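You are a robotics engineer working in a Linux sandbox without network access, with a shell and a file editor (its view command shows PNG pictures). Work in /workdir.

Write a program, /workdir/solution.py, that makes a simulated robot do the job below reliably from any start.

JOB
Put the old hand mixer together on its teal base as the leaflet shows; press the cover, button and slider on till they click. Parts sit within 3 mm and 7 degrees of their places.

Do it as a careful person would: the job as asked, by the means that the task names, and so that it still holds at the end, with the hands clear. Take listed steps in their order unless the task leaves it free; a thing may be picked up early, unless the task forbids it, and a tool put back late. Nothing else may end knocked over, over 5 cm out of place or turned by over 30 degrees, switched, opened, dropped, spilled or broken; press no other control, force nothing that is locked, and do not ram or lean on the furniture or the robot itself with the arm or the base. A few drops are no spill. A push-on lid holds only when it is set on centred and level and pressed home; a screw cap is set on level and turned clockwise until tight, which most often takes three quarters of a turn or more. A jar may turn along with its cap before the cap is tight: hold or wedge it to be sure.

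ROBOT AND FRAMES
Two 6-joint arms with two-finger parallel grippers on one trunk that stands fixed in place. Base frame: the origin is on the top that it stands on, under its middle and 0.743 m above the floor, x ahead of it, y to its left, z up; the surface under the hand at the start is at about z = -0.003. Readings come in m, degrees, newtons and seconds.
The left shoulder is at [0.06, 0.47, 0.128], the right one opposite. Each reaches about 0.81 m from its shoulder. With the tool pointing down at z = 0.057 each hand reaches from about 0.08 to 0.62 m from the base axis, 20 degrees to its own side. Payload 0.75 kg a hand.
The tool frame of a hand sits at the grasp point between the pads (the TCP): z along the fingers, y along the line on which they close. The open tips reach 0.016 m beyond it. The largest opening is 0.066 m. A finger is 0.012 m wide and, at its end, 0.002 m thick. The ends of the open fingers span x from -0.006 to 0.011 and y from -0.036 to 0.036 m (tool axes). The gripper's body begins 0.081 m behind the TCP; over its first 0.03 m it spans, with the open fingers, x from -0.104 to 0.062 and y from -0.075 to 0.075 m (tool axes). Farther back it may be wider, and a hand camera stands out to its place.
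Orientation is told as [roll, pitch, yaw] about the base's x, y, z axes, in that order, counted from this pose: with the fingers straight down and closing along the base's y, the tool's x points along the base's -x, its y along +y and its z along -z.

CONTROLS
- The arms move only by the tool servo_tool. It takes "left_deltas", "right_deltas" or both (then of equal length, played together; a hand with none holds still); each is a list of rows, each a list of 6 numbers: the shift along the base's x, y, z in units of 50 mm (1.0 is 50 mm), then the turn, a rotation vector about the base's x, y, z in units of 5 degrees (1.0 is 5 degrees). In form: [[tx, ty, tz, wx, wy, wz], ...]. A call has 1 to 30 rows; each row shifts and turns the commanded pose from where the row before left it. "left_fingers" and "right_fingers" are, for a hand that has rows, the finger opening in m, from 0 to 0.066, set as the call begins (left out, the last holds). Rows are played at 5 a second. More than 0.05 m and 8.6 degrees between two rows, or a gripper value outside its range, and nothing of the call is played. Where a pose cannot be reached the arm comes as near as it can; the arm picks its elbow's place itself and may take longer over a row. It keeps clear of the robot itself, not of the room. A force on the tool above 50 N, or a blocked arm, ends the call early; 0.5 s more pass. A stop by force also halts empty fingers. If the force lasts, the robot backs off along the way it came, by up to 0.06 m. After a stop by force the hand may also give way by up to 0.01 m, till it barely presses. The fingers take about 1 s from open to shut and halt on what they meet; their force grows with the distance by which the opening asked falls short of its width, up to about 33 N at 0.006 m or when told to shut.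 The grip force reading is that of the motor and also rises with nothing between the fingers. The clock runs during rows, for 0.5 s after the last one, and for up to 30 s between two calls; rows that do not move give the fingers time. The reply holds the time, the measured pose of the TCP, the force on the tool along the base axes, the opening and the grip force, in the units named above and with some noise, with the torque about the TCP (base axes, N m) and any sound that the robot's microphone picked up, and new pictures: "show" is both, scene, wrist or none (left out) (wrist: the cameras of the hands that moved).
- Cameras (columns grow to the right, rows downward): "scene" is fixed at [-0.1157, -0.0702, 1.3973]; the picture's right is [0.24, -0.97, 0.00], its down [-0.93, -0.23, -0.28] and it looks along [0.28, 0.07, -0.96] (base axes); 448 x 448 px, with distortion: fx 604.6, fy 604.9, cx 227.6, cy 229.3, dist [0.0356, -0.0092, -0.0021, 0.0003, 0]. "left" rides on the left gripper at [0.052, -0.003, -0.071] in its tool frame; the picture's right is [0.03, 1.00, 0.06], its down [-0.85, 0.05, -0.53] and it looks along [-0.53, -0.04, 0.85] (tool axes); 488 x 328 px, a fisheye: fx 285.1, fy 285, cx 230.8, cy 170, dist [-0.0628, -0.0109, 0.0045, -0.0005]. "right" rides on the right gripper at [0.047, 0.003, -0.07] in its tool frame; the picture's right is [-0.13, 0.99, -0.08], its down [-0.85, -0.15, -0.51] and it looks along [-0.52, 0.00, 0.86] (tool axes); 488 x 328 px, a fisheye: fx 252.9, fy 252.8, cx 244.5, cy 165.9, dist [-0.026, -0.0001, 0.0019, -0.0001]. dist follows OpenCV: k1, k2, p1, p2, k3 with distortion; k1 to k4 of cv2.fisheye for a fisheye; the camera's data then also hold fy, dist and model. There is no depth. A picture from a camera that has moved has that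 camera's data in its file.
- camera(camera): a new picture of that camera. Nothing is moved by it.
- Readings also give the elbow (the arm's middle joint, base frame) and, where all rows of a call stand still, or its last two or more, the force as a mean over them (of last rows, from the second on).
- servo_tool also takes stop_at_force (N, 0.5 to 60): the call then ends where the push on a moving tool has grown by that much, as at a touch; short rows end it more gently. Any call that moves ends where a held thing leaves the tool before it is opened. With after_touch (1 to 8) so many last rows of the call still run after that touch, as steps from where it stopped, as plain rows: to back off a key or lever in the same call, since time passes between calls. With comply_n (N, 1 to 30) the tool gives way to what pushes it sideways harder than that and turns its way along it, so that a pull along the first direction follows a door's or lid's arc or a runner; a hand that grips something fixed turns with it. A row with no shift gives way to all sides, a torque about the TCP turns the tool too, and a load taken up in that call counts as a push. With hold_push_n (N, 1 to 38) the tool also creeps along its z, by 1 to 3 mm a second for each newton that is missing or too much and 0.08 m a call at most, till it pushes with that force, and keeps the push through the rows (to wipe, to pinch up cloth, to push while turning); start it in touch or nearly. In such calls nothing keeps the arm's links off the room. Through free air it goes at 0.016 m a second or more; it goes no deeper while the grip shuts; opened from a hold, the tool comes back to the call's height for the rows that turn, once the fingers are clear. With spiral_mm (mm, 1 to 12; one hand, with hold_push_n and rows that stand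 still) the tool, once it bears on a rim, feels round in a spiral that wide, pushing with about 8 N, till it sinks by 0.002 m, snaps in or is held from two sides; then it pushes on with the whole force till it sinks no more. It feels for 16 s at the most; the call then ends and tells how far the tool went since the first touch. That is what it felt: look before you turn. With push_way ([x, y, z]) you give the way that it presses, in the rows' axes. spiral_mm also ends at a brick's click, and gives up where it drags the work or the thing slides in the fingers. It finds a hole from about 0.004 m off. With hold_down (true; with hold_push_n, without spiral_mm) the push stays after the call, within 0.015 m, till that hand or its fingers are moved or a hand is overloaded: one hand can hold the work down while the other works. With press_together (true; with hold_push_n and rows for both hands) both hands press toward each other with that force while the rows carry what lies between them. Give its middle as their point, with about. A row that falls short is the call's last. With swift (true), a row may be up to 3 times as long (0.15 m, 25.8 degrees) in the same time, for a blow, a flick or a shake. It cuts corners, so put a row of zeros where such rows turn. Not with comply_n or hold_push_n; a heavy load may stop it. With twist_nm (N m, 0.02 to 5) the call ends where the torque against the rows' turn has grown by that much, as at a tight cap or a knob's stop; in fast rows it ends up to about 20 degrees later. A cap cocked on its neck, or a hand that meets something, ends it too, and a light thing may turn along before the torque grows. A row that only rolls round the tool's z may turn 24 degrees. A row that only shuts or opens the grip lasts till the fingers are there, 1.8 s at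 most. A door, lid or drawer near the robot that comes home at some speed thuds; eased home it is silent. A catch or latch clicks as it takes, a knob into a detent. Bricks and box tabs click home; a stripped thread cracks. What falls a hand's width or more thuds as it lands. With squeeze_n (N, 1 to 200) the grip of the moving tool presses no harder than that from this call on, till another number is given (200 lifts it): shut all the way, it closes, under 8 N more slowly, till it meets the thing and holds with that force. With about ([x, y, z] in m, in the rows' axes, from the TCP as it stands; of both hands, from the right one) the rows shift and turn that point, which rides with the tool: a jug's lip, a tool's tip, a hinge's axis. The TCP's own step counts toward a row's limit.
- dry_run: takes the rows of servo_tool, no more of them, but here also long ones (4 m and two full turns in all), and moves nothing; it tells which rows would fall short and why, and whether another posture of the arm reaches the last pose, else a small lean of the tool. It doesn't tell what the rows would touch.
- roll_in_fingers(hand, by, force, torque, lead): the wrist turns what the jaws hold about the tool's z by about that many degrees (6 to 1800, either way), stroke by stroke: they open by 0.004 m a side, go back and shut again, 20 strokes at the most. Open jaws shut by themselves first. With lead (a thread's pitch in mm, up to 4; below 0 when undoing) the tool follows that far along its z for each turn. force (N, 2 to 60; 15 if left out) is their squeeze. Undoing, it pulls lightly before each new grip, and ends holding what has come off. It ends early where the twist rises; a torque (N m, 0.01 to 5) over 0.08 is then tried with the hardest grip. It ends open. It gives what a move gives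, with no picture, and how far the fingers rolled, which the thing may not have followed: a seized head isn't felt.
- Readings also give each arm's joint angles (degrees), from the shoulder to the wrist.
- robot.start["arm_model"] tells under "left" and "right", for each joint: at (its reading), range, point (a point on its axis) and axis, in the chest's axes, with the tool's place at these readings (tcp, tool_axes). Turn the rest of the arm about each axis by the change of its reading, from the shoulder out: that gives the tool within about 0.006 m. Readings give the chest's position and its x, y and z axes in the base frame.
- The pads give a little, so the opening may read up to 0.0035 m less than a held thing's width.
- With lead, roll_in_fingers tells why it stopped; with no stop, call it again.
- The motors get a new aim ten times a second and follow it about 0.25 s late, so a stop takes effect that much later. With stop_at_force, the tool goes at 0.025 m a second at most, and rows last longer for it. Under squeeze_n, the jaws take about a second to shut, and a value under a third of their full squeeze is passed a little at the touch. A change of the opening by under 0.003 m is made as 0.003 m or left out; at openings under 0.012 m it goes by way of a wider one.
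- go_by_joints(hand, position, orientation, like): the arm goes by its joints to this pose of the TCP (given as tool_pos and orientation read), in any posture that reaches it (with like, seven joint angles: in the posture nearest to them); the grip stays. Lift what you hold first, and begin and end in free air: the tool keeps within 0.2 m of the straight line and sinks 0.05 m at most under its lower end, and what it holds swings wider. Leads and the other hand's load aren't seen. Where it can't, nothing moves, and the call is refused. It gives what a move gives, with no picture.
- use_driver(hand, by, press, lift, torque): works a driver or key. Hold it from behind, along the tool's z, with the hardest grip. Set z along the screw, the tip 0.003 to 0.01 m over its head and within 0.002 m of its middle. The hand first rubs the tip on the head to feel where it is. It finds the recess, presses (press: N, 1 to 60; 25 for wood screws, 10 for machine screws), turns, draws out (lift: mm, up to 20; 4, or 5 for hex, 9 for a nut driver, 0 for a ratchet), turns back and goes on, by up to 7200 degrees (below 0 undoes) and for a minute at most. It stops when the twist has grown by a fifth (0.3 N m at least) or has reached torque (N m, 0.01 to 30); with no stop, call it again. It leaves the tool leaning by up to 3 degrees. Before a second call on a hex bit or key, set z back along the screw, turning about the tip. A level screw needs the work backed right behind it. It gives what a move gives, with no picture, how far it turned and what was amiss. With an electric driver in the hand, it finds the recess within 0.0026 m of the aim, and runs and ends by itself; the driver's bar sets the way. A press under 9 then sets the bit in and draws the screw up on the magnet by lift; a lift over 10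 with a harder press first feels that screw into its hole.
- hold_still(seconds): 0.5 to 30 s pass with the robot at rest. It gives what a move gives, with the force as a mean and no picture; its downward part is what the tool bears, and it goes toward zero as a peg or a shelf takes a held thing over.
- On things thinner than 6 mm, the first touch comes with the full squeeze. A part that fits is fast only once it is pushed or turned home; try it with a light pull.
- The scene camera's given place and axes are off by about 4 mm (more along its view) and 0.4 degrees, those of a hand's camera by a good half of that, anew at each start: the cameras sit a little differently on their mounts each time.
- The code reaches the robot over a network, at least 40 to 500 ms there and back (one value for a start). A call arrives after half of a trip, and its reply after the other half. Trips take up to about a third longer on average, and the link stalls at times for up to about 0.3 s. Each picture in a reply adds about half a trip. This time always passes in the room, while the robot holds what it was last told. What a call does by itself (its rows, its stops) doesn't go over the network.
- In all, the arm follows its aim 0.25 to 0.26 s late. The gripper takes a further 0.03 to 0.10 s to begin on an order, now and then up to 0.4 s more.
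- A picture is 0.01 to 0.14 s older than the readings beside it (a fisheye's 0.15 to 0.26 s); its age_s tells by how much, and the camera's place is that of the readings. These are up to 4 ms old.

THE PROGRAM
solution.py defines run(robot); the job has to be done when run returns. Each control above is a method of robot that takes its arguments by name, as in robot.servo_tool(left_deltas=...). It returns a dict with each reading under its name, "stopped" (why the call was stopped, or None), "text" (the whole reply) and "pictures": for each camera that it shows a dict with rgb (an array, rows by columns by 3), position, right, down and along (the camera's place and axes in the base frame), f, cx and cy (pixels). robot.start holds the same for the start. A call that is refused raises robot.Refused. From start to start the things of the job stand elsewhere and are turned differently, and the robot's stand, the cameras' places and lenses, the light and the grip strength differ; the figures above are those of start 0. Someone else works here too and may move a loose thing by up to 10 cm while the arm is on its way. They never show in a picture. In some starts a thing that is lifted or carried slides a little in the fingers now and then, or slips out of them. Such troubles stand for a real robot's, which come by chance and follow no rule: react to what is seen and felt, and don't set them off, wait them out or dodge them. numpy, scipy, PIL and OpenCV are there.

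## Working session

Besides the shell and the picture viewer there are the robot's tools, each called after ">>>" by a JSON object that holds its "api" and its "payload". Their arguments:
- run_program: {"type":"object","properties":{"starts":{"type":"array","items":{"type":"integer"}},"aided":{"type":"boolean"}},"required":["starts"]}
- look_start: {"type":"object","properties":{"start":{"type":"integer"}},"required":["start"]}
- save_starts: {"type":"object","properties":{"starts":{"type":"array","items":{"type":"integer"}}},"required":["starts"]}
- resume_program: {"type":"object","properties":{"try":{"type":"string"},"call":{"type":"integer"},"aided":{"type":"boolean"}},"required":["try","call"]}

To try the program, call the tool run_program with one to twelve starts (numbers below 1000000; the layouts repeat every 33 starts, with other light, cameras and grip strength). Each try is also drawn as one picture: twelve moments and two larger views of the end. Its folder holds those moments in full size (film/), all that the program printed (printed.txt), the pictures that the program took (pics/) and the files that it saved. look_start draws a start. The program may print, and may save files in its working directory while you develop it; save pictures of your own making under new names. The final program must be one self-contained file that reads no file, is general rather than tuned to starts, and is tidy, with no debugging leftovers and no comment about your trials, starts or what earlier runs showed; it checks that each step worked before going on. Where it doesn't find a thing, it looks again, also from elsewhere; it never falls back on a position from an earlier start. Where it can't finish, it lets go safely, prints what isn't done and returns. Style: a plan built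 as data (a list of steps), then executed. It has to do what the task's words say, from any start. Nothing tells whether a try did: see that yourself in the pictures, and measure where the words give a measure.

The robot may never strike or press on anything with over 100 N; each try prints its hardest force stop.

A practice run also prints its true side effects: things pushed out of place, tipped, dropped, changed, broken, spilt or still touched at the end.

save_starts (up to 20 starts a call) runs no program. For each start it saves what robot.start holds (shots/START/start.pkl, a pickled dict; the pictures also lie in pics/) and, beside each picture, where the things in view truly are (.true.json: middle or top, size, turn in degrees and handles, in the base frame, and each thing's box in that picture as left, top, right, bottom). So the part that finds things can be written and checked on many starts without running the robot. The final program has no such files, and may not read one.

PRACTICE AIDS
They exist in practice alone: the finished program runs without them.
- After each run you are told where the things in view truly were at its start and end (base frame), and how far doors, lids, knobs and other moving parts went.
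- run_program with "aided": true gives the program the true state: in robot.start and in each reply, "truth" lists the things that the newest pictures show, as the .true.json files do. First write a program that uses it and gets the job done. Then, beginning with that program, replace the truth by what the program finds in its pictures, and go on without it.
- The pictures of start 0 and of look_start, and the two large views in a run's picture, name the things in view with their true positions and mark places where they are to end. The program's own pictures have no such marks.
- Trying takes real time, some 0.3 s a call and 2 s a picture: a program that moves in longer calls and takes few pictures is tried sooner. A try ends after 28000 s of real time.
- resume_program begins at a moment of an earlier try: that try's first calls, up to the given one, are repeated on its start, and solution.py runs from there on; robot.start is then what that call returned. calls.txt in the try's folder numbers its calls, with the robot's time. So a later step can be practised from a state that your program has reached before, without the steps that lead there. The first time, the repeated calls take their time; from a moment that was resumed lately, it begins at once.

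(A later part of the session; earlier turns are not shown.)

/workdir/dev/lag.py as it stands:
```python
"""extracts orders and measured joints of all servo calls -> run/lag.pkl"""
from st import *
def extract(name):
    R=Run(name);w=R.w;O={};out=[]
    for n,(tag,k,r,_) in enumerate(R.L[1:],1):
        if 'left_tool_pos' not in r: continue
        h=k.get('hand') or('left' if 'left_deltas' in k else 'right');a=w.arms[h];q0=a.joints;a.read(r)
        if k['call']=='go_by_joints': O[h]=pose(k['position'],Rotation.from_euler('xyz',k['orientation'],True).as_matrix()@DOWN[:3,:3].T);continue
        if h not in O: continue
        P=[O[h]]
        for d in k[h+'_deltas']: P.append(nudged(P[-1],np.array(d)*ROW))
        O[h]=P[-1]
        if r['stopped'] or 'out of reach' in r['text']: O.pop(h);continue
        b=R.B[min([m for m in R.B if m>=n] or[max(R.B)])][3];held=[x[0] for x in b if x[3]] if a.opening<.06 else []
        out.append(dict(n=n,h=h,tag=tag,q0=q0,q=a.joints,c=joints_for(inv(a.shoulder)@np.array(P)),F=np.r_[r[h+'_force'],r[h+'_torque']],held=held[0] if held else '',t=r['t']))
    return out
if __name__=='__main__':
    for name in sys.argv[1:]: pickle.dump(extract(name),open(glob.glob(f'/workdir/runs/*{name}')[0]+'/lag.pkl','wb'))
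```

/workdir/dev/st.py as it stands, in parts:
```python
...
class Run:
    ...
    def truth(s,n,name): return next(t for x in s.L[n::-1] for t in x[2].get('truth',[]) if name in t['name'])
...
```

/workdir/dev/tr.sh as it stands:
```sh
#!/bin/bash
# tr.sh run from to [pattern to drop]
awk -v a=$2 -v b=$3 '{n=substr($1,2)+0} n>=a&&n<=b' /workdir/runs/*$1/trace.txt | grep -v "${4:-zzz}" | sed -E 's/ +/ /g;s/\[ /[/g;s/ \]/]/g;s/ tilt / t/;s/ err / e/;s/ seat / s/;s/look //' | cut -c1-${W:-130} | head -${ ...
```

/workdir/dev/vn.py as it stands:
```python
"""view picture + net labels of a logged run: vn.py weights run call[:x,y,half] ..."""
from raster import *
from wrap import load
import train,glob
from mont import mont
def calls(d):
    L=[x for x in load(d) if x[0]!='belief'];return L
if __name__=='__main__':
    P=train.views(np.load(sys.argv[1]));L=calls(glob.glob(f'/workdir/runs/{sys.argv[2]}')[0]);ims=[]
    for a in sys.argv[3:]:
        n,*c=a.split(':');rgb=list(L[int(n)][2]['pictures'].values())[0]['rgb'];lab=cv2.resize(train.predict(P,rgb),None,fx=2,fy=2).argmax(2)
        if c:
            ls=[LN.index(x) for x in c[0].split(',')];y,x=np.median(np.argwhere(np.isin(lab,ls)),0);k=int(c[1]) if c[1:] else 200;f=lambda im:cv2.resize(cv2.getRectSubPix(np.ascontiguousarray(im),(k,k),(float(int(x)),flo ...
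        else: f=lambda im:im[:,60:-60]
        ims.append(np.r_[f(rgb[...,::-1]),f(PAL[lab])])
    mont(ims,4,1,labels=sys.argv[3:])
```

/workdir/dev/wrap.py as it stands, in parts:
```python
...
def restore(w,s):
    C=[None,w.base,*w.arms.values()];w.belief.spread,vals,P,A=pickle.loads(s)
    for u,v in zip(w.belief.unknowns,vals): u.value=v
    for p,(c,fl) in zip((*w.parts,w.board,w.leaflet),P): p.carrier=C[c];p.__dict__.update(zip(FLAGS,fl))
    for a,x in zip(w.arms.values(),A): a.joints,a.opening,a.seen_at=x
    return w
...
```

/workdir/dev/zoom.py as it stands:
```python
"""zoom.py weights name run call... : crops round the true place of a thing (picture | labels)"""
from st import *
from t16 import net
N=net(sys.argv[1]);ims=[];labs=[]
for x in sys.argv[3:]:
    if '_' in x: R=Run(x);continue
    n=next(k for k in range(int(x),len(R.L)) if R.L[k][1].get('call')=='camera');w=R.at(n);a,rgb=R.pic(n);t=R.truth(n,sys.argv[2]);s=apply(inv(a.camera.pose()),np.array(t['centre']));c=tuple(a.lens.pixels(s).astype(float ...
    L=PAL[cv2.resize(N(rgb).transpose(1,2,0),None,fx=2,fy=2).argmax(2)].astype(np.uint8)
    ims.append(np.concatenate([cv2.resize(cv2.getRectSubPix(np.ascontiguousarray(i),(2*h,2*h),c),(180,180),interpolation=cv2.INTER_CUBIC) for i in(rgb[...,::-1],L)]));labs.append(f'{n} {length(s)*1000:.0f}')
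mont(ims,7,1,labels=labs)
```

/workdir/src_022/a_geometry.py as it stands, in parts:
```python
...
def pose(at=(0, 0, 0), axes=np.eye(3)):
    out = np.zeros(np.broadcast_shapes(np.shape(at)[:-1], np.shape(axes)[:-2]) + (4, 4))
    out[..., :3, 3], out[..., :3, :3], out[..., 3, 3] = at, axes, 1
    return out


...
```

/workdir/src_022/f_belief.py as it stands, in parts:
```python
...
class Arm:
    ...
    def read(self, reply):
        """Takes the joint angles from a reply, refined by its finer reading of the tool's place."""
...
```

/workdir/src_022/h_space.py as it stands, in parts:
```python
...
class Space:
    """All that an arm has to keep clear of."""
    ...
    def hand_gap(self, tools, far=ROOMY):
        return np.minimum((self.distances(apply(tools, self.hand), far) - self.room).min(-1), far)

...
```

View /workdir/v/a.png

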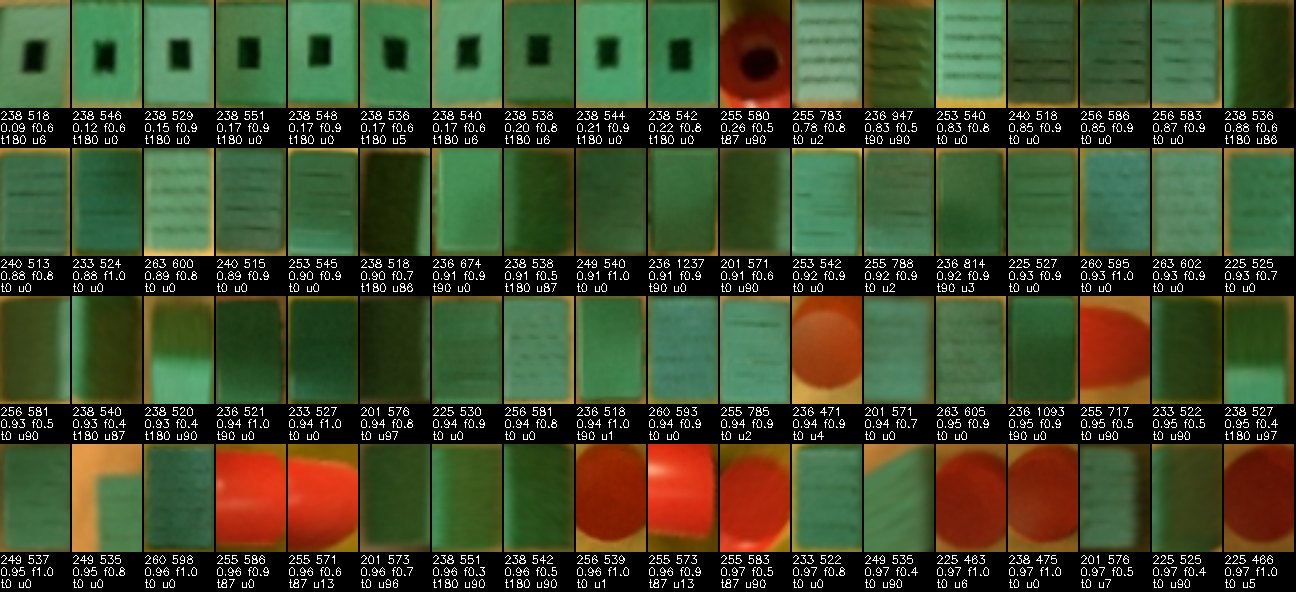

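```bash
cd /workdir && for s in 263 256 238 255; do echo "-- $s"; grep -B5 "not where it was" runs/022_start$s/trace.txt | grep "look\|TROUBLE" | sed -E 's/ +/ /g;s/\[ /[/g;s/ \]/]/g;s/ tilt / t/;s/ err / e/;s/look //;s/TROUBLE.*/TR/' | cut -c1-70; done
```

```text
-- 263
#311 r 162/0.57 b29/0.87 brid t90/90 e[1.5 -2.1 1.4] y-13
#313 r - - brid t90/90 e[1.5 -2.1 1.4] y-13
#315 r 143/0.48 b125/0.53 brid t90/90 e[1. -1.9 1.1] y13
#317 r - b26/0.86 brid t90/90 e[1. -2. 1.1] y13
#317 TR
#322 r 86/0.56 b138/0.64 brid t90/90 e[0.8 -1.9 1.2] y13
#324 r - b28/0.84 brid t90/90 e[0.8 -1.9 1.2] y13
#324 TR
#329 r - b80/0.73 brid t90/90 e[0.8 -1.9 1.2] y13
#331 r 165/0.56 b23/0.77 brid t90/90 e[0.9 -1.9 1.2] y34
#333 r - b13/0.99 brid t90/90 e[0.9 -1.9 1.2] y34
#333 TR
-- 256
#137 l 75/0.71 b90/0.81 gear t121/56 e[1.5 -0.5 -1.3] MISS1:motor
#139 l 71/0.54 b59/0.84 gear t121/56 e[1.6 -0.4 -1.4]
#142 l 88/0.62 b25/0.81 gear t55/56 e[-0.5 -1.7 0.2]
#142 TR
#149 l 69/0.67 b187/0.75 gear t122/56 e[0.9 0.4 -1.]
#151 l - b71/0.90 gear t122/56 e[0.9 0.4 -1.]
#154 l 64/0.45 b172/0.80 gear t122/56 e[1.3 0.1 -1.6]
#157 l - b115/0.92 gear t122/56 e[1.3 0.1 -1.7]
#157 TR
#351 r 30/0.56 - spri t90/90 e[1.2 -2.2 1.]
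#354 r - b57/0.65 spri t90/90 e[1.2 -2.2 1.]
#354 TR
#359 r - b64/0.66 spri t90/90 e[1.2 -2.2 1.]
#361 r 35/0.66 b31/0.82 spri t90/90 e[1.2 -2.2 1.1]
#363 r - b33/0.76 spri t90/90 e[1.1 -2.2 1.1]
#363 TR
-- 238
#518 l 73/0.70 - slid t6/180 e[1.7 -0.1 0.6] y-1
#520 l 52/0.93 - slid t90/180 e[-5.6 -1.7 15.5] y-35
#520 TR
#527 l 48/0.88 - slid t89/180 e[-8.4 -3.8 14.7] y7
#529 l 60/0.81 - slid t180/180 e[2.1 -0.8 -0.2] y-0
#529 TR
-- 255
#571 r 64/0.65 - butt t13/87 e[3.1 -1.5 0.7]
#573 r - - butt t13/87 e[3.1 -1.5 0.7]
#573 TR
#578 r 77/0.72 - butt t8/87 e[3.4 -1.5 0.]
#580 r 52/0.92 - butt t90/87 e[3.3 -1.1 0.9]
#583 r 61/0.80 - butt t90/87 e[3.2 -0.7 0.7]
#586 r 78/0.66 - butt t0/87 e[3.3 -2.3 -1.1]
#586 TR
```

```bash
cd /workdir/dev && python3 zoom.py ../data/w5.npy bridge 022_start263 311 313 315 317 322 331 333 && cp ../v/a.png /tmp/z1.png && python3 zoom.py ../data/w5.npy button 022_start255 571 573 578 580 583 586 590 && cp ../v/a.png /tmp/z2.png && python3 -c "
import cv2,numpy as np
cv2.imwrite('/workdir/v/a.png',np.concatenate([cv2.imread('/tmp/z1.png'),cv2.imread('/tmp/z2.png')]))"; cat train.py | cut -c1-260; cat ../src/e_net.py | sed -n 3,46p; ls -la ../data | cut -c24-; ls ../data/real | wc -l
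```

```text
"""dev: trains the segmentation net. usage: train.py out steps lr [init] [real share]"""
import os;os.environ['OPENBLAS_NUM_THREADS']='1';os.environ['MALLOC_TRIM_THRESHOLD_']='500000000'
import sys,glob,time,pickle,ctypes,numpy as np,cv2,multiprocessing as mp
from scipy.linalg.blas import sgemm
libc=ctypes.CDLL('libc.so.6');libc.mallopt(-1,500000000);libc.mallopt(-3,30000000)
cv2.setNumThreads(1);F=np.float32;NL=40
CH=(24,40,56,64);DEP=(1,2,1,2)
SH=[]
for l,c in enumerate(CH): SH+=[(9,12,c) if l==0 else (1,4*CH[l-1],c)]+[(9,c,c)]*DEP[l]
for l in(2,1,0): SH+=[(1,CH[l+1],CH[l]),(9,CH[l],CH[l])]
SH+=[(1,CH[0],48),(1,48,NL)]
NP=sum(k*a*b+b for k,a,b in SH)
def views(v):
    o=0;out=[]
    for k,a,b in SH: out.append((v[o:o+k*a*b].reshape(k,a,b),v[o+k*a*b:o+k*a*b+b]));o+=k*a*b+b
    return out
def fold(x): h,w,c=x.shape;return x.reshape(h//2,2,w//2,2*c).swapaxes(1,2).reshape(h//2,w//2,4*c)
def unfold(x): h,w,c=x.shape;return x.reshape(h,w,2,c//2).swapaxes(1,2).reshape(2*h,2*w,c//4)
def pad(x):
    h,w,c=x.shape;p=np.empty((h+3,w+1,c),F);p[0]=0;p[-2:]=0;p[:,0]=0;p[1:-2,1:]=x;return p.reshape(-1,c)
def cf(x,L):
    W,b=L;h,w,c=x.shape
    if len(W)==1: y=x.reshape(-1,c)@W[0];y+=b;return y.reshape(h,w,-1),x
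    p=pad(x);n=h*(w+1);y=np.empty((n,len(b)),F);y[:]=b
    for k in range(9): o=k//3*(w+1)+k%3;sgemm(1,W[k].T,p[o:o+n].T,1,y.T,overwrite_c=1)
    return y.reshape(h,w+1,-1)[:,:w],p
def cb(g,p,L,G,need=True):
    W,b=L;h,w,c=g.shape
    if len(W)==1:
        g=g.reshape(-1,c);G[0][0]+=p.reshape(h*w,-1).T@g;G[1][:]+=np.ones(h*w,F)@g;return (g@W[0].T).reshape(h,w,-1)
    q=pad(g);n=h*(w+1);gc=q[w+2:w+2+n];G[1][:]+=np.ones(n,F)@gc;d=np.zeros((n,W.shape[1]),F)
    for k in range(9):
        o=k//3*(w+1)+k%3;sgemm(1,gc.T,p[o:o+n].T,1,G[0][k].T,trans_b=1,overwrite_c=1)
        if need: sgemm(1,W[8-k].T,q[o:o+n].T,1,d.T,trans_a=1,overwrite_c=1)
    return d.reshape(h,w+1,-1)[:,:w]
def prep(rgb): return ((np.log(rgb+F(12))-F(4.3))/F(.7)).astype(F)
def forward(P,x):
    tape=[];it=iter(range(len(P)));skips=[]
    def op(x,res):
        i=next(it);y,p=cf(x,P[i]);y=np.maximum(y+x if res else y,0);tape.append(('c',i,p,y,res));return y
    for l in range(4):
        tape.append(('f',l));x=op(fold(x),0)
        for _ in range(DEP[l]): x=op(x,1)
        skips.append(x)
    for l in(2,1,0):
        i=next(it);y,p=cf(x,P[i]);h,w,c=y.shape;x=(skips[l].reshape(h,2,w,2,c)+y[:,None,:,None]).reshape(2*h,2*w,c);tape.append(('u',i,p,l));x=op(x,1)
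    x=op(x,0);i=next(it);y,p=cf(x,P[i]);tape.append(('h',i,p));return y,tape
def backward(P,G,g,tape):
    sk={}
    for t in tape[:0:-1]:
        if t[0]=='h': g=cb(g,t[2],P[t[1]],G[t[1]])
        elif t[0]=='c':
            g=g*(t[3]>0);d=cb(g,t[2],P[t[1]],G[t[1]],t[1]>0);g=d+g if t[4] else d
        elif t[0]=='u': sk[t[3]]=g;g=g[::2]+g[1::2];g=cb(g[:,::2]+g[:,1::2],t[2],P[t[1]],G[t[1]])
        else: g=unfold(g)+sk[t[1]-1]
ONES=np.ones(NL,F)
def softmax(y):
    y=y.reshape(-1,NL);e=np.exp(np.clip(y,-25,60));e*=(1/(e@ONES))[:,None];return np.maximum(e,F(1e-8),out=e)
def predict(P,rgb):
    h,w=rgb.shape[:2];y=forward(P,np.pad(prep(rgb),((0,-h%16),(0,-w%16),(0,0)),'edge'))[0];return softmax(y).reshape(y.shape)[:h//2,:w//2]
K4=np.array([1,3,3,1],F)/8;BG=(0,1,2,30)
def target(lab):
    cnt=np.bincount(lab.ravel(),minlength=256);ls=np.flatnonzero(cnt)
    t=np.array([cv2.sepFilter2D((lab==l).view(np.uint8),cv2.CV_32F,K4,K4,anchor=(1,1),borderType=cv2.BORDER_REPLICATE)[::2,::2] for l in ls]);ok=1
    if ls[-1]==255: ok=t[-1]<.1;t=t[:-1]/np.maximum(1-t[-1],.1);ls=ls[:-1]
    if not len(ls): return ls,None,None
    cw=np.where(np.isin(ls,BG+(254,)),.15,np.clip((400/cnt[ls])**.35,.35,2)).astype(F);w=cv2.dilate(np.tensordot(cw,t,1),np.ones((3,3)))*(1+3*(1-(t*t).sum(0)))*ok
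    return ls,t.reshape(len(ls),-1).T,w.ravel().astype(F)
def augment(R,o,real):
    if R.random()<.5: o=o[::-1]
    if R.random()<.5: o=o[:,::-1]
    if R.random()<.5: o=o.swapaxes(0,1)
    im=np.ascontiguousarray(o[...,:3]);s=1 if real else .5
    lut=(np.arange(256)[:,None]/255)**np.exp(R.normal(0,.1*s))*np.exp(R.normal(0,.13*s)+R.normal(0,1,3)*[.04,.03,.08]*s)*255+R.normal(0,3*s)
    im=cv2.LUT(im,lut.astype(F)[None])
    if R.random()<.3*s: im=cv2.GaussianBlur(im,(0,0),R.uniform(.4,.8))
    n=R.standard_normal(im.shape,F)*F(R.uniform(0,.7))+R.standard_normal(im.shape[:2]+(1,),F);im+=cv2.GaussianBlur(n,(3,3),R.uniform(.3,.8))*F(R.uniform(0,2.5 if real else 4.5))
    return np.clip(im,0,255),np.ascontiguousarray(o[...,3])
def real_crop(R,f):
    o=cv2.imread(f,-1);lab=o[...,3];n=R.choice([144,144,176,224]);h,w=lab.shape;ls=[l for l in np.unique(lab[::2,::2]) if l not in BG+(254,255,3)]
    if ls and R.random()<.75:
        i=R.choice(np.flatnonzero(lab==R.choice(ls)));y,x=np.array(divmod(i,w))+R.integers(-45,46,2)
    else: y,x=R.integers(h),R.integers(w)
    y,x=np.clip(y-n//2,0,h-n),np.clip(x-n//2,0,w-n);return o[y:y+n,x:x+n]
def ns(G):
    X=G/(np.linalg.norm(G)+1e-12);tr=X.shape[0]>X.shape[1];X=X.T if tr else X
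    for _ in range(5): A=X@X.T;X=F(3.4445)*X+(F(-4.775)*A+F(2.0315)*A@A)@X
    return X.T if tr else X
def work(rank,v,gs,bar,out,steps,lr,share):
    R=np.random.default_rng([rank,int(time.time())]);v=np.frombuffer(v,F);gs=np.frombuffer(gs,F).reshape(2,-1);P=views(v);G=views(gs[rank]);G0,G1=views(gs[0]),views(gs[1]);M=views(np.zeros(NP,F));V=views(np.zeros(NP,F))
    syn=[(open(f,'rb',0),np.load(f,'r')) for f in glob.glob('/workdir/data/syn*.npy')];real=[glob.glob(d+'/*.png') for d in glob.glob('/workdir/data/real/*')];real=[r for r in real if r];pr=np.array([len(r)**.7 for r in real]);acc=np.zeros((2,2));t0=time.time(
    for step in range(1,steps+1):
        gs[rank]=0
        for _ in range(6):
            re=R.random()<share
            if re: r=real[R.choice(len(real),p=pr/pr.sum())];o=real_crop(R,r[R.integers(len(r))])
            else: f,a=syn[R.integers(len(syn))];o=np.frombuffer(os.pread(f.fileno(),144*144*4,a.offset+int(R.integers(len(a)))*144*144*4),np.uint8).reshape(144,144,4)
            im,lab=augment(R,o,re);ls,t,w=target(lab)
            if t is None: continue
            y,tape=forward(P,prep(im));p=softmax(y)
            if ls[-1]==254:
                full=np.zeros_like(p);full[:,ls[:-1]]=t[:,:-1];q=p[:,BG];full[:,BG]+=t[:,-1:]*q/q.sum(1,keepdims=True);ls=np.union1d(ls[:-1],BG);t=full[:,ls]
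            q=p[:,ls];acc[int(re)]+=(w@(t*np.log((t+1e-8)/q)).sum(1),w.sum())
            p[:,ls]=q-t;p*=w[:,None];p+=y.reshape(-1,NL)*F(2e-6);backward(P,G,p.reshape(y.shape),tape)
        bar.wait();k=lr*min(step/100,1,1.6*(1-step/steps)+.01)
        for i in range(rank,len(P),2):
            for j in(0,1):
                g=G0[i][j]+G1[i][j];m=M[i][j];m*=.93;m+=g
                if j==0 and 0<i<len(P)-1:
                    x=(g+F(.93)*m).reshape(-1,g.shape[-1]);P[i][j][:]*=1-k*.03;P[i][j][:]-=k*ns(x).reshape(g.shape)
                else:
                    s=V[i][j];s*=.99;s+=.01*g*g;P[i][j][:]-=k*.2*.07*m/(np.sqrt(s/(1-.99**step))+1e-6)
        bar.wait()
        if rank==0 and (step%1000==0 or step in(50,steps)):
            print(step,(acc[:,0]/(acc[:,1]+1e-9)).round(3),round(time.time()-t0),flush=True);acc*=0;np.save(out,v)
if __name__=='__main__':
    a=sys.argv;v=mp.RawArray('f',NP);gs=mp.RawArray('f',2*NP);x=np.frombuffer(v,F);R=np.random.default_rng(0);print(NP)
    if len(a)>4: x[:]=np.load(a[4])
    else:
        for W,b in views(x): k,i,o=W.shape;W[:]=R.normal(0,(.4 if k==9 and i==o else 1.1)/np.sqrt(k*i),W.shape)
    bar=mp.Barrier(2);ps=[mp.Process(target=work,args=(r,v,gs,bar,a[1],int(a[2]),float(a[3]),float(a[5]) if len(a)>5 else 0)) for r in(0,1)]
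    [p.start() for p in ps];[p.join() for p in ps]
# ---------------------------------------------------------------- telling surfaces apart in a picture

class Labeller:
    """A small U-Net, trained on pictures of these parts, that gives every other pixel's chance to bear each label."""
    WIDTHS, DEPTHS = (24, 40, 56, 64), (1, 2, 1, 2)

    def __init__(self, packed):
        sizes = []
        for level, (before, width, depth) in enumerate(zip((3, *self.WIDTHS), self.WIDTHS, self.DEPTHS)):
            sizes += [(1 if level else 9, 4 * before, width)] + [(9, width, width)] * depth
        for before, width in zip(self.WIDTHS[::-1], self.WIDTHS[-2::-1]):
            sizes += [(1, before, width), (9, width, width)]
        data, self.layers = io.BytesIO(zlib.decompress(base64.b85decode("".join(packed.split())))), []
        for size in [*sizes, (1, self.WIDTHS[0], 48), (1, 48, LABELS)]:
            step, bias = np.frombuffer(data.read(4 * size[2]), np.float16).reshape(2, -1).astype(np.float32)
            self.layers.append((np.frombuffer(data.read(np.prod(size)), np.int8).reshape(size) * step, bias))

    @staticmethod
    def convolve(image, weights, bias):
        high, wide, deep = image.shape
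        if len(weights) == 1:
            return (image.reshape(-1, deep) @ weights[0] + bias).reshape(high, wide, -1)
        flat, row = np.pad(image, ((1, 2), (1, 0), (0, 0))).reshape(-1, deep), wide + 1
        total = np.tile(bias, (high * row, 1))
        for tap, matrix in enumerate(weights):
            total += flat[tap // 3 * row + tap % 3:][:high * row] @ matrix
        return total.reshape(high, row, -1)[:, :wide]

    def __call__(self, rgb):
        high, wide = rgb.shape[:2]
        image = np.pad((np.log(rgb + np.float32(12)) - 4.3) / 0.7, ((0, -high % 16), (0, -wide % 16), (0, 0)), "edge")
        layers, levels = iter(self.layers), []
        for depth in self.DEPTHS:
            image = np.concatenate([image[down::2, right::2] for down in (0, 1) for right in (0, 1)], 2)
            image = np.maximum(self.convolve(image, *next(layers)), 0)
            for _ in range(depth):
                image = np.maximum(image + self.convolve(image, *next(layers)), 0)
            levels.append(image)
        for level in levels[-2::-1]:
            image = level + self.convolve(image, *next(layers)).repeat(2, 0).repeat(2, 1)
            image = np.maximum(image + self.convolve(image, *next(layers)), 0)
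        image = np.maximum(self.convolve(image[:high // 2, :wide // 2], *next(layers)), 0)
        odds = np.exp(np.clip(self.convolve(image, *next(layers)), -25, 60)).transpose(2, 0, 1).copy()
        return odds / odds.sum(0)

nt       4096 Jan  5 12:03 .
nt       4096 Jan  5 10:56 ..
nt       4096 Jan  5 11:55 real
nt  746496128 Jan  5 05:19 syn1.npy
nt  746496128 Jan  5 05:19 syn2.npy
nt 1244160128 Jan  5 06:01 syn3.npy
nt 1244160128 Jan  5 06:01 syn4.npy
nt   16721319 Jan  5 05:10 tex.pkl
nt     896640 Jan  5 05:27 w0.npy
nt     896640 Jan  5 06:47 w1.npy
nt     896640 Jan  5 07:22 w2.npy
nt     896640 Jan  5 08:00 w3.npy
nt     896640 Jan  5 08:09 w3b.npy
nt     896640 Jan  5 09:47 w4.npy
nt     896640 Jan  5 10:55 w5.npy
nt     896640 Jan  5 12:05 w6.npy
nt     896640 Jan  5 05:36 wa.npy
nt     896640 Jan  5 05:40 wb.npy
35
```

View /workdir/v/a.png

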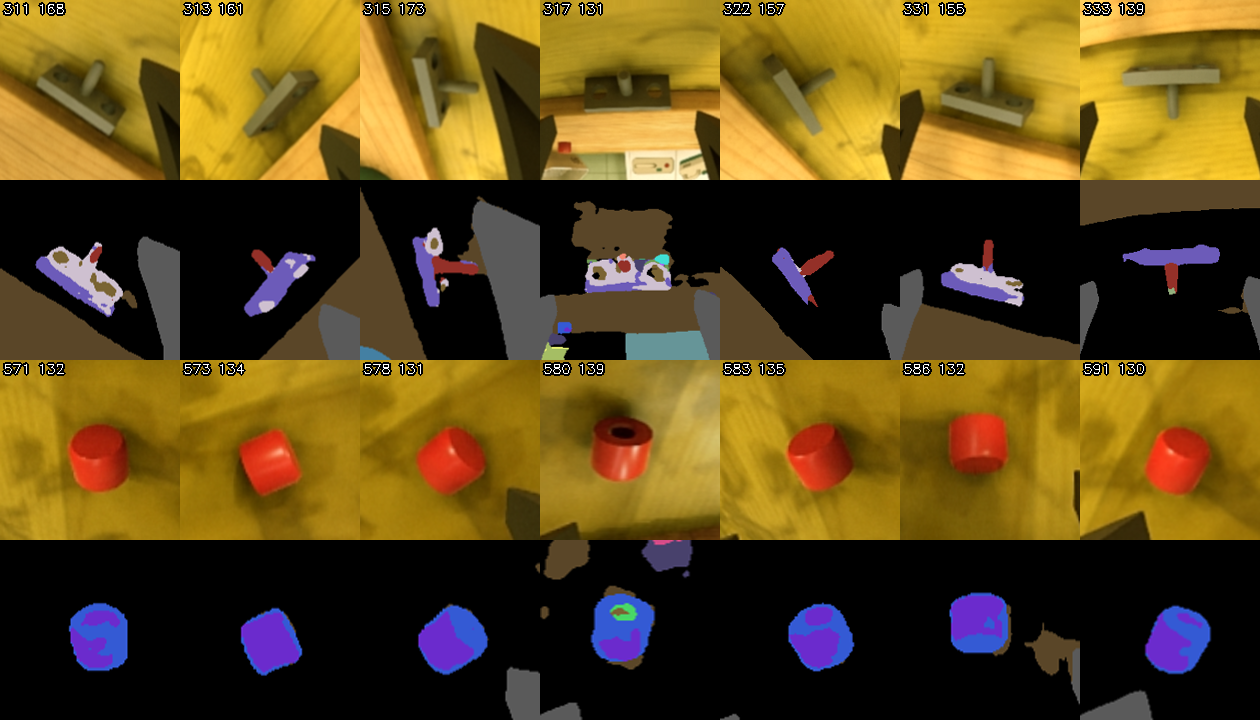

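```bash
cd /workdir/dev && cat autolabel.py aid.py lab.sh; python3 - <<'E'
from st import *
R=Run('022_start255');print(R.truth(580,'button'));print(R.truth(580,'cover'))
E
```

```text
"""dev: labels the pictures of aided runs from truth + fitted calibration. usage: autolabel.py weights rundirs..."""
from label import *
from k_sight import *
from t16 import net
from wrap import load
import glob
cv2.setNumThreads(1)
def shots(d):
    L=load(d);last=L[0][2];out=[]
    for n,(tag,k,r,b) in enumerate(L[1:],1):
        if 'left_tool_pos' in r: last=r
        if tag=='belief': out[-1][6]=b
        out+=[[h,p['rgb'],last,r['truth'],n,tag,[]] for h,p in r.get('pictures',{}).items() if h!='scene']
    return L[0][2],out
def segments(w,start,S):
    """per picture: part -> segment (dict with truth list, pictures)"""
    cur={};per=[]
    for i,T in enumerate([start['truth']]+[s[3] for s in S]):
        for name,kind in NAMES.items():
            ts=[t for t in T if t['name']==name];ps=[p for p in w.parts if p.kind==kind]
            if not ps or not ts: continue
            ps=min(itertools.permutations(ps,len(ts)),key=lambda q:sum(length(np.subtract(cur[p]['t']['centre'],t['centre']))**.5 if p in cur else .15 for p,t in zip(q,ts)))
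            for p,t in zip(ps,ts):
                o=cur.get(p,{}).get('t')
                if not o or abs(np.subtract(o['centre'],t['centre'])).sum()>.0015 or abs(o['tilt']-t['tilt'])>1 or (p.turns is not ROUND and abs(o['yaw']-t['yaw'])>(p.shape.radius<.05)):
                    cur[p]=dict(t=t,pics=[],part=p)
                    if not o:
                        for x in per: x[p]=cur[p]
                if i: cur[p]['pics'].append(i-1)
        per.append(dict(cur))
    return per[1:]
def options(p,t,s):
    out=[];tl=t['tilt'];sp=np.arange(0,360,.5)
    if tl>177: out=[rz(t['yaw'])@rx(180)]
    elif p.turns is ROUND: out=rz(range(0,360,5 if tl>12 else 30))@ry(tl)
    else:
        for az in t['yaw']+(np.arange(0,360,10) if tl<60 else np.add.outer([90,-90],[0,-2,2,-4,4,-7,7,-10,10,-15,15,-20,20] if p.kind=='cover' else [0]).ravel()):
            f=rz(az)@ry(tl);x=(f@rz(sp))[:,:2,0];out.append(f@rz(sp[abs((bearing(*x.T)-t['yaw']+180)%360-180).argmin()]) if(az-t['yaw'])%180!=90 else rz(t['yaw'])@rx(tl*(1 if(az-t['yaw'])%360>180 else -1)))
        if tl>=60 and p.kind!='cover': out+=[rz(t['yaw']+a+(b if abs(tl-90)<3 else 0))@ry(k*tl) for a in(0,180) for k in(1,-1) for b in(range(0,180,6) if abs(tl-90)<3 else[0])]
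    return pose(t['centre'])@np.array(out)@pose(-mid(p.kind)*s)
def solve(N,d):
    start,S=shots(d);w=World(start);feed(w,start['truth']);s=w.base.size();w.scale.loosen(np.eye(1)*1e-3,0);per=segments(w,start,S);cams={};C={};w.board.put(w.board.value,doubt(0,0))
    def sight(i,rough):
        h,rgb,r,*_=S[i]
        for a in w.arms.values(): a.read(r)
        return Sight(w,w.arms[h],N(rgb),rough)
    for ps in(0,1,2):
        now={}
        for i in range(len(S)):
            if ps==0 and i>40: break
            X=sight(i,(4,1.5,1)[ps])
            for p in w.parts:
                g=per[i].get(p);p.found=bool(g) and(ps>0 or g['t']['tilt']<2)
                if p.found and now.get(p) is not g:
                    t=g['t'];now[p]=g;p.put(g.get('pose',tpose(t,s)),doubt((.6,.4,.2)[ps],.4 if t['tilt']<1 or ps==2 else min(t['tilt'],2)))
            if X.arm.opening>.0656 and ps<2 and i<40: X.follow(w.fingers[X.arm])
            res={}
            for p in w.parts:
                if p.found and i in per[i][p]['pics']:
                    st=Study(X,p);rows=st.rows();f=st.track(rows@w.belief.spread@rows.T)
                    if f.count:
                        su=w.belief.surprise(f.rows@rows,f.misses);res[p]=(f.support,su,f.count)
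                        if f.support>.4 and su<5: w.belief.correct(f.rows@rows,f.misses)
            if ps==1:
                for p,g in now.items(): g['pose']=p.pose()
            if ps==2: yield w,X,i,S[i],res,per[i]
        if ps==0:
            for i,x in enumerate(S): w.arms[x[0]].read(x[2]);cams[i]=w.arms[x[0]].camera.pose()
            for g in {id(g):g for x in per for g in x.values()}.values():
                t,p=g['t'],g['part']
                B=[b[2] for i in g['pics'] for b in S[i][6] if b[0]==p.kind and b[1] and(b[3] or t['tilt']<12) and length(apply(b[2],mid(p.kind)*s)-t['centre'])<.009 and abs(angle(b[2][:3,2],UP)-t['tilt'])<3]
                if B and t['tilt']>0: g['pose']=pose(t['centre'],B[-1][:3,:3])@pose(-mid(p.kind)*s);g['sure']=1
                elif t['tilt']>2:
                    F=options(p,t,s);sc=np.zeros(len(F));g['sure']=0
                    for i in sorted(g['pics'],key=lambda i:length(cams[i][:3,3]-t['centre']))[:5]:
                        X=sight(i,1);E=inv(cams[i]);m=apply(E,np.array(t['centre']));gr=np.moveaxis(np.indices((21,21))-10,0,-1).reshape(-1,2)*p.shape.radius/10
                        rays=unit(m+gr@swing(UP,m).T[:2]);rays=rays[X.arm.lens.shows(rays)];px=X.arm.lens.pixels(rays);Study(X,p);gain=X.read(OWN,px)/2-1.5*X.read(BACKDROP,px)
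                        for k,f in enumerate(F): _,b,l,_=cast([(p.shape,E@p.sized(f))],rays);sc[k]+=((X.read(l,px)+gain)*(b==0)).sum()/length(m)
                        g['sure']+=X.read(OWN,px).sum()/length(m)
                    g['pose']=F[sc.argmax()];g['sure']=sc.max()/(g['sure']+100)
if __name__=='__main__':
    N=net(sys.argv[1])
    for d in sys.argv[2:]:
        name=os.path.basename(d.rstrip('/'));sup=[];bad=0;crops={};os.system(f'rm -rf /workdir/data/real/{name}')
        for w,X,i,x,res,seg in solve(N,d):
            un={}
            for p,g in seg.items():
                r=res.get(p,(.5,0,0))
                if g['t']['tilt']>2 and g['sure']<.15: un[p]=-12
                elif i not in g['pics'] and not(g['pics'] and min(g['pics'])<i<max(g['pics'])): un[p]=-12
                elif r[1]>5 and r[2]>15: un[p]=2
            bad+=sum(p in res for p in un);sup+=list(res.values());lab=label_picture(w,X.arm,unsure=un);store(name,i,x[1],lab)
            for p,r in res.items():
                g=seg[p]
                if g['t']['tilt']>2 and r[2]>g.get('best',0):
                    g['best']=r[2];m=apply(inv(X.arm.camera.pose()),p.middle());k=int(p.shape.radius/length(m)*600)+10
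                    crops[id(g)]=(cv2.resize(cv2.getRectSubPix(over(x[1],lab),(k,k),X.arm.lens.pixels(m)),(180,180)),f"{name[9:]} {p.kind[:4]} {g['sure']:.1f} {r[0]:.1f}")
        pickle.dump(list(crops.values()),open(d+'/crops.pkl','wb'))
        sup=np.array(sup);print(name,i+1,'support',np.percentile(sup[:,0]*100,[10,50,90]),'surprise',np.percentile(sup[:,1],[50,90,99]),'unsure',bad,'/',len(sup),*[a.offsets.value for a in w.arms.values()],flush=True)
        pickle.dump({h:(a.stand.value,a.offsets.value,a.camera.value) for h,a in w.arms.items()},open(d+'/cal.pkl','wb'))
"""dev helpers: truth-fed world and logging robot"""
import sys;sys.path[:0]=['/workdir/src','/workdir/dev','/workdir']
import os;os.environ.setdefault('OPENBLAS_NUM_THREADS','1')
import pickle,time
from i_motion import *
np.set_printoptions(precision=1,suppress=True,linewidth=200)
U=np.array([MM]*3+[1]*3)
NAMES={'mixer base':'base','mixer motor':'motor','capacitor':'capacitor','switch block':'switch','gear spindle':'gear','gear bridge':'bridge','eject spring':'spring','eject plunger':'plunger','mixer cover':'cover','eject button':'button','speed slider':'slider','pine work board':'board','mixer leaflet':'leaflet'}
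MID=dict(motor=(-26.5,0,18.5),cover=(0,0,52.3),slider=(0,0,7),switch=(0,0,44),leaflet=(0,0,132.5))
def mid(k): return np.array(MID[k])*MM if k in MID else KINDS[k].shape.middle
def tpose(t,s):
    k=NAMES[t['name']];return pose(t['centre'])@rz(t['yaw'])@rx(t['tilt'] if t['tilt']>20 else 0)@pose(-mid(k)*(1 if k=='leaflet' else s))
def feed(w,truth):
    s=[t['size'][0]/.78 for t in truth if 'board' in t['name']][0];w.scale.value=np.array([s]);left=[w.board,w.leaflet]+list(w.parts)
    for t in truth:
        if t['name'] in NAMES:
            p=next(p for p in left if p.kind==NAMES[t['name']]);left.remove(p);p.put(tpose(t,s),doubt(1,1));p.found=True;p.clearest=1
def tof(p,truth):
    return min((t for t in truth if NAMES.get(t['name'])==p.kind),key=lambda t:length(p.middle()-t['centre']),default=None)
def calibrate(w):
    CAL=pickle.load(open('/workdir/dev/cal13.pkl','rb'))
    for h,a in w.arms.items():
        x=CAL[h];S0=shift(.06,SIDE[h]*.47,0);a.stand.value=nudged(S0,x[12:18]*U)@inv(S0)@a.shoulder;a.offsets.value=x[:6]*a.signs;a.camera.value=nudged(a.camera.value,x[6:12]*U)
class Rec:
    def __init__(s,robot): s.robot=robot;s.start=robot.start;s.Refused=robot.Refused;s.log=[('start',{},robot.start,None)];s.tag=None
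    def __getattr__(s,name):
        def f(**k):
            r=getattr(s.robot,name)(**k);s.log.append((s.tag,dict(k,call=name),r,None))
            odd=[l for l in r['text'].split('\n') if not l.startswith(('t:','left_','right_','chest','left joints','right joints'))]
            if odd and name!='camera': print(f'   #{len(s.log)-1}',' | '.join(odd)[:400])
            return r
        return f
    def save(s): pickle.dump(s.log,open('log.pkl','wb'))
#!/bin/bash
# lab.sh weights run-prefix
cd /workdir/dev; ls -d ../runs/$2* | xargs -P2 -n1 python3 autolabel.py $1 2>&1 | cut -c1-110 | tail -14
{'name': 'eject button', 'centre': [0.29, -0.447, -0.001], 'size': [0.019, 0.019, 0.014], 'yaw': 6.0, 'tilt': 87, 'foot_top_z': [-0.01, 0.009]}
{'name': 'mixer cover', 'centre': [0.291, 0.016, 0.081], 'size': [0.169, 0.075, 0.098], 'yaw': 12.0, 'tilt': 0, 'foot_top_z': [0.032, 0.13]}
```

```bash
cd /workdir && W=260 H=12 dev/tr.sh 022_start240 286 297 "glide\|settle\|push"; W=260 H=12 dev/tr.sh 022_start260 524 533 "glide\|settle\|push"; grep -B4 -A3 "out of the way" runs/022_start238/trace.txt | cut -c1-120; cd dev; cat path.py; python3 path.py 022_start240 292;  python3 path.py 022_start260 529
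```

```text
#292 r 153/0.64 b97/0.77 brid t0/2 e[-0.3 0.9 -0.6] y0 s[-0.8 0.5 1.2] 0.4
#293 l 72/0.63 b89/0.75 brid t1/2 e[-0.5 0.8 -0.5] y0 s[-0.4 0.6 1.3] 0.5
#293 let_go
#297 l 89/0.72 b89/0.75 brid t1/0 e[-0.6 0. 0.3] y1 s[-0.3 0.2 0.1] 1.4
#525 r - b0/0.00 butt t0/1 e[1.3 0.7 -2.5] s[1.5 1. 31.3] 0.3
#528 l 34/0.72 b31/0.76 butt t2/1 e[0.4 -0. -0.8] s[-0.5 -1.4 15.] 2.5
#529 > left hand out of reach, approached as far as the arm can: row 21 (row 21: the arm would meet the robot's body; short by 0.015 m and 6.0 degrees)
#529 TROUBLE lower the left arm was held up on its way
#529 free_hands
#533 put_down
#287   look l 162/0.52 b109/0.77 brid tilt 1/0 err [-0.7 -0.5  0.9] y1 seat [0.  0.2 0.6] 1.4
#288   look r 150/0.56 b181/0.70 brid tilt 0/0 err [-0.7  0.   1. ] y0 seat [-0.4  0.3  0.7] 0.5
#288 == fit spring cpu 54
#288  inspect spring [ 329.3 -364.7   12.1]
#289 TROUBLE inspect the right arm can't get out of the way
#289  free_hands
#292   > right hand out of reach, approached as far as the arm can: row 4 (row 4: the arm would meet the robot's body; s
#292 == fit spring cpu 81
"""path.py run call: gaps along the rows of a servo call"""
from st import *
import lag
def poses(R,n,h):
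    O=None
    for m,(tag,k,r,_) in enumerate(R.L[1:n+1],1):
        if k.get('hand')==h and 'refused' not in r: O=pose(k['position'],Rotation.from_euler('xyz',k['orientation'],True).as_matrix()@DOWN[:3,:3].T)
        if h+'_deltas' in k and('refused' not in r or m==n):
            P=[O]
            for d in k[h+'_deltas']: P.append(nudged(P[-1],np.array(d)*ROW))
            O=P[-1]
    return np.array(P)
if __name__=='__main__':
    R=Run(sys.argv[1])
    for n in map(int,sys.argv[2:]):
        k=R.L[n][1];h='left' if 'left_deltas' in k else 'right';P=poses(R,n,h);w=R.at(max(m for m in R.B if m<n));r=next(x[2] for x in R.L[n-1::-1] if 'left_tool_pos' in x[2]);[a.read(r) for a in w.arms.values()];a=w.arms[h];S=Space(w,a);Q=joints_for(inv(a.shoulder)@P);Q+=sag(Q);r=R.L[n][2]
        print(n,h,len(P),'F',r.get(h+'_force'),'at',r.get(h+'_tool_pos'),'mate',w.mate(a).pose()[:3,3]/MM)
        for i,q in list(enumerate(Q))[::max(1,len(Q)//8)]:
            pts=np.concatenate([apply(f,s.points) for s,f in a.bodies(q)[4:]]);H=apply(a.pose(q),S.hand)
            print(i,a.pose(q)[:3,3]/MM,q.round(),'gap',round(S.gap(q)/MM),'ymin',(pts[pts[:,1].argmin()]/MM).round(),'mast',round(length(H[:,:2]).min()/MM),'turret',round(length((H-a.shoulder[:3,3])[:,:2]).min()/MM))
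292 right 6 F None at None mate [263.9  88.7  86.7]
0 [311.4  18.8  73.3] [ 66.  37.  66. -11.  68.  -1.] gap -1 ymin [  99. -523.  145.] mast 222 turret 469
1 [312.1  18.2  73. ] [ 66.  37.  66. -11.  68.  -1.] gap -1 ymin [  98. -523.  145.] mast 223 turret 469
2 [310.3  19.2  70.5] [ 66.  37.  67. -11.  68.  -1.] gap -2 ymin [  99. -523.  145.] mast 221 turret 469
3 [310.2  19.3  68. ] [ 66.  37.  67. -11.  67.  -1.] gap -2 ymin [  99. -523.  145.] mast 221 turret 469
4 [310.1  19.4  66.4] [ 66.  37.  67. -11.  67.  -1.] gap -2 ymin [  99. -523.  145.] mast 221 turret 469
5 [310.1  19.5  65.8] [ 66.  37.  67. -11.  67.  -1.] gap -2 ymin [  99. -523.  145.] mast 221 turret 469
529 left 31 F [1.6, -1.7, -0.8] at [0.1622, 0.363, 0.0644] mate [277.9  26.6 128.4]
0 [307.8  84.3 106.1] [-32.  26. 117. -95.  76.  33.] gap 16 ymin [378. 137. 178.] mast 295 turret 352
3 [239.4 100.9  98.7] [-36.  21. 120. -81.  77.  31.] gap 26 ymin [314. 125. 181.] mast 241 turret 314
6 [180.4 135.   82.8] [-40.  17. 123. -65.  78.  30.] gap 27 ymin [318. 121. 111.] mast 196 turret 280
9 [140.2 182.2  67.7] [-44.  13. 126. -49.  79.  29.] gap 30 ymin [286. 126. 115.] mast 196 turret 239
12 [121.  235.8  56. ] [-48.   9. 129. -33.  80.  28.] gap 26 ymin [238. 136. 110.] mast 225 turret 204
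15 [122.7 288.7  50.6] [-52.   5. 132. -17.  82.  27.] gap 25 ymin [200. 156. 105.] mast 244 turret 173
18 [142.2 334.1  53.3] [-56.   0. 135.  -1.  83.  26.] gap 28 ymin [174. 181.  99.] mast 251 turret 136
21 [175.3 365.6  64.4] [-60.  -3. 137.  16.  83.  25.] gap 16 ymin [160. 206.  95.] mast 261 turret 119
24 [223.2 365.8  63.5] [-63.   0. 138.  32.  81.  25.] gap 30 ymin [201. 205.  75.] mast 269 turret 140
27 [266.8 346.1  73.1] [-66.   2. 138.  48.  78.  26.] gap 30 ymin [183. 195. 204.] mast 275 turret 158
30 [299.3 309.1  86.2] [-70.   4. 139.  64.  75.  26.] gap 30 ymin [158. 184. 193.] mast 270 turret 185
```

```bash
cd /workdir/dev; python3 path.py 022_start238 292 | cut -c1-150; python3 - <<'E'
from st import *
R=Run('022_start238');w=restore(R.w,open(R.d+'/trouble289.snap','rb').read());a=w.arms['right'];S=Space(w,a);print(a.joints,a.pose()[:3,3]/MM,a.pose()[:3,2],S.gap(a.joints)/MM,S.hand_gap(a.pose())/MM,w.arms['left'].pose()[:3,3]/MM)
for n in range(286,295): print(n,R.L[n][1].get('call'),[(k,len(v)) for k,v in R.L[n][1].items() if 'deltas' in k],R.L[n][2].get('right_tool_pos'))
print(R.L[292][2]['text'][:230])
E
tail -1 /tmp/train6.txt
```

```text
292 right 8 F [1.5, -0.8, -2.8] at [0.1795, 0.0227, 0.0996] mate [268.2 378.9 208.8]
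0 [180.9  31.3 101.2] [ 92.  31.  81. -47.  73. -75.] gap -12 ymin [   1. -494.   79.] mast 22 turret 418
1 [178.5  30.9 102.1] [ 92.  31.  80. -47.  73. -75.] gap -12 ymin [   1. -494.   79.] mast 20 turret 418
2 [173.4  30.2 107.2] [ 93.  30.  80. -46.  74. -75.] gap -12 ymin [   1. -495.   79.] mast 15 turret 417
3 [168.3  29.6 112.4] [ 93.  30.  80. -46.  75. -76.] gap -13 ymin [   2. -496.   79.] mast 10 turret 416
4 [163.2  29.  117.6] [ 94.  30.  79. -46.  76. -76.] gap -14 ymin [   2. -496.   79.] mast 5 turret 415
5 [158.1  28.4 122.7] [ 94.  29.  79. -46.  77. -76.] gap -12 ymin [   2. -497.   79.] mast 1 turret 414
6 [154.8  28.  126.1] [ 95.  29.  79. -45.  77. -76.] gap -13 ymin [   2. -497.   79.] mast 4 turret 413
7 [153.5  27.8 127.3] [ 95.  29.  79. -45.  78. -76.] gap -14 ymin [   3. -497.   79.] mast 5 turret 413
[ 91.4  32.1  80.8 -46.8  72.4 -74.5] [183.4  29.4  90.4] [ 0.7  0.1 -0.7] -10.920407893315474 -5.476973746558288 [268.1 378.9 208.6]
286 servo_tool [('right_deltas', 8)] [0.1869, 0.0244, 0.0898]
287 camera [] None
288 camera [] None
289 servo_tool [('left_deltas', 20)] [0.1869, 0.0244, 0.0899]
290 servo_tool [('left_deltas', 2)] [0.1869, 0.0244, 0.09]
291 servo_tool [('right_deltas', 2)] [0.1869, 0.0244, 0.09]
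292 servo_tool [('right_deltas', 7)] [0.1795, 0.0227, 0.0996]
293 go_by_joints [] [0.1796, 0.0224, 0.0997]
294 servo_tool [('right_deltas', 22)] [0.343, -0.3854, 0.0555]
t: 602.1
left_tool_pos: [0.2663, 0.382, 0.2092]
left_orientation: [2.4, -0.4, -1.4]
left_force: [-0.6, -0.1, -2.3]
left_torque: [-0.07, -0.06, -0.05]
left_opening: 0.0659
left_grasp_force: 0.0
left_joint angles: [25.3, -25.1, 0.0,
1000 [0.677 0.399] 167
```

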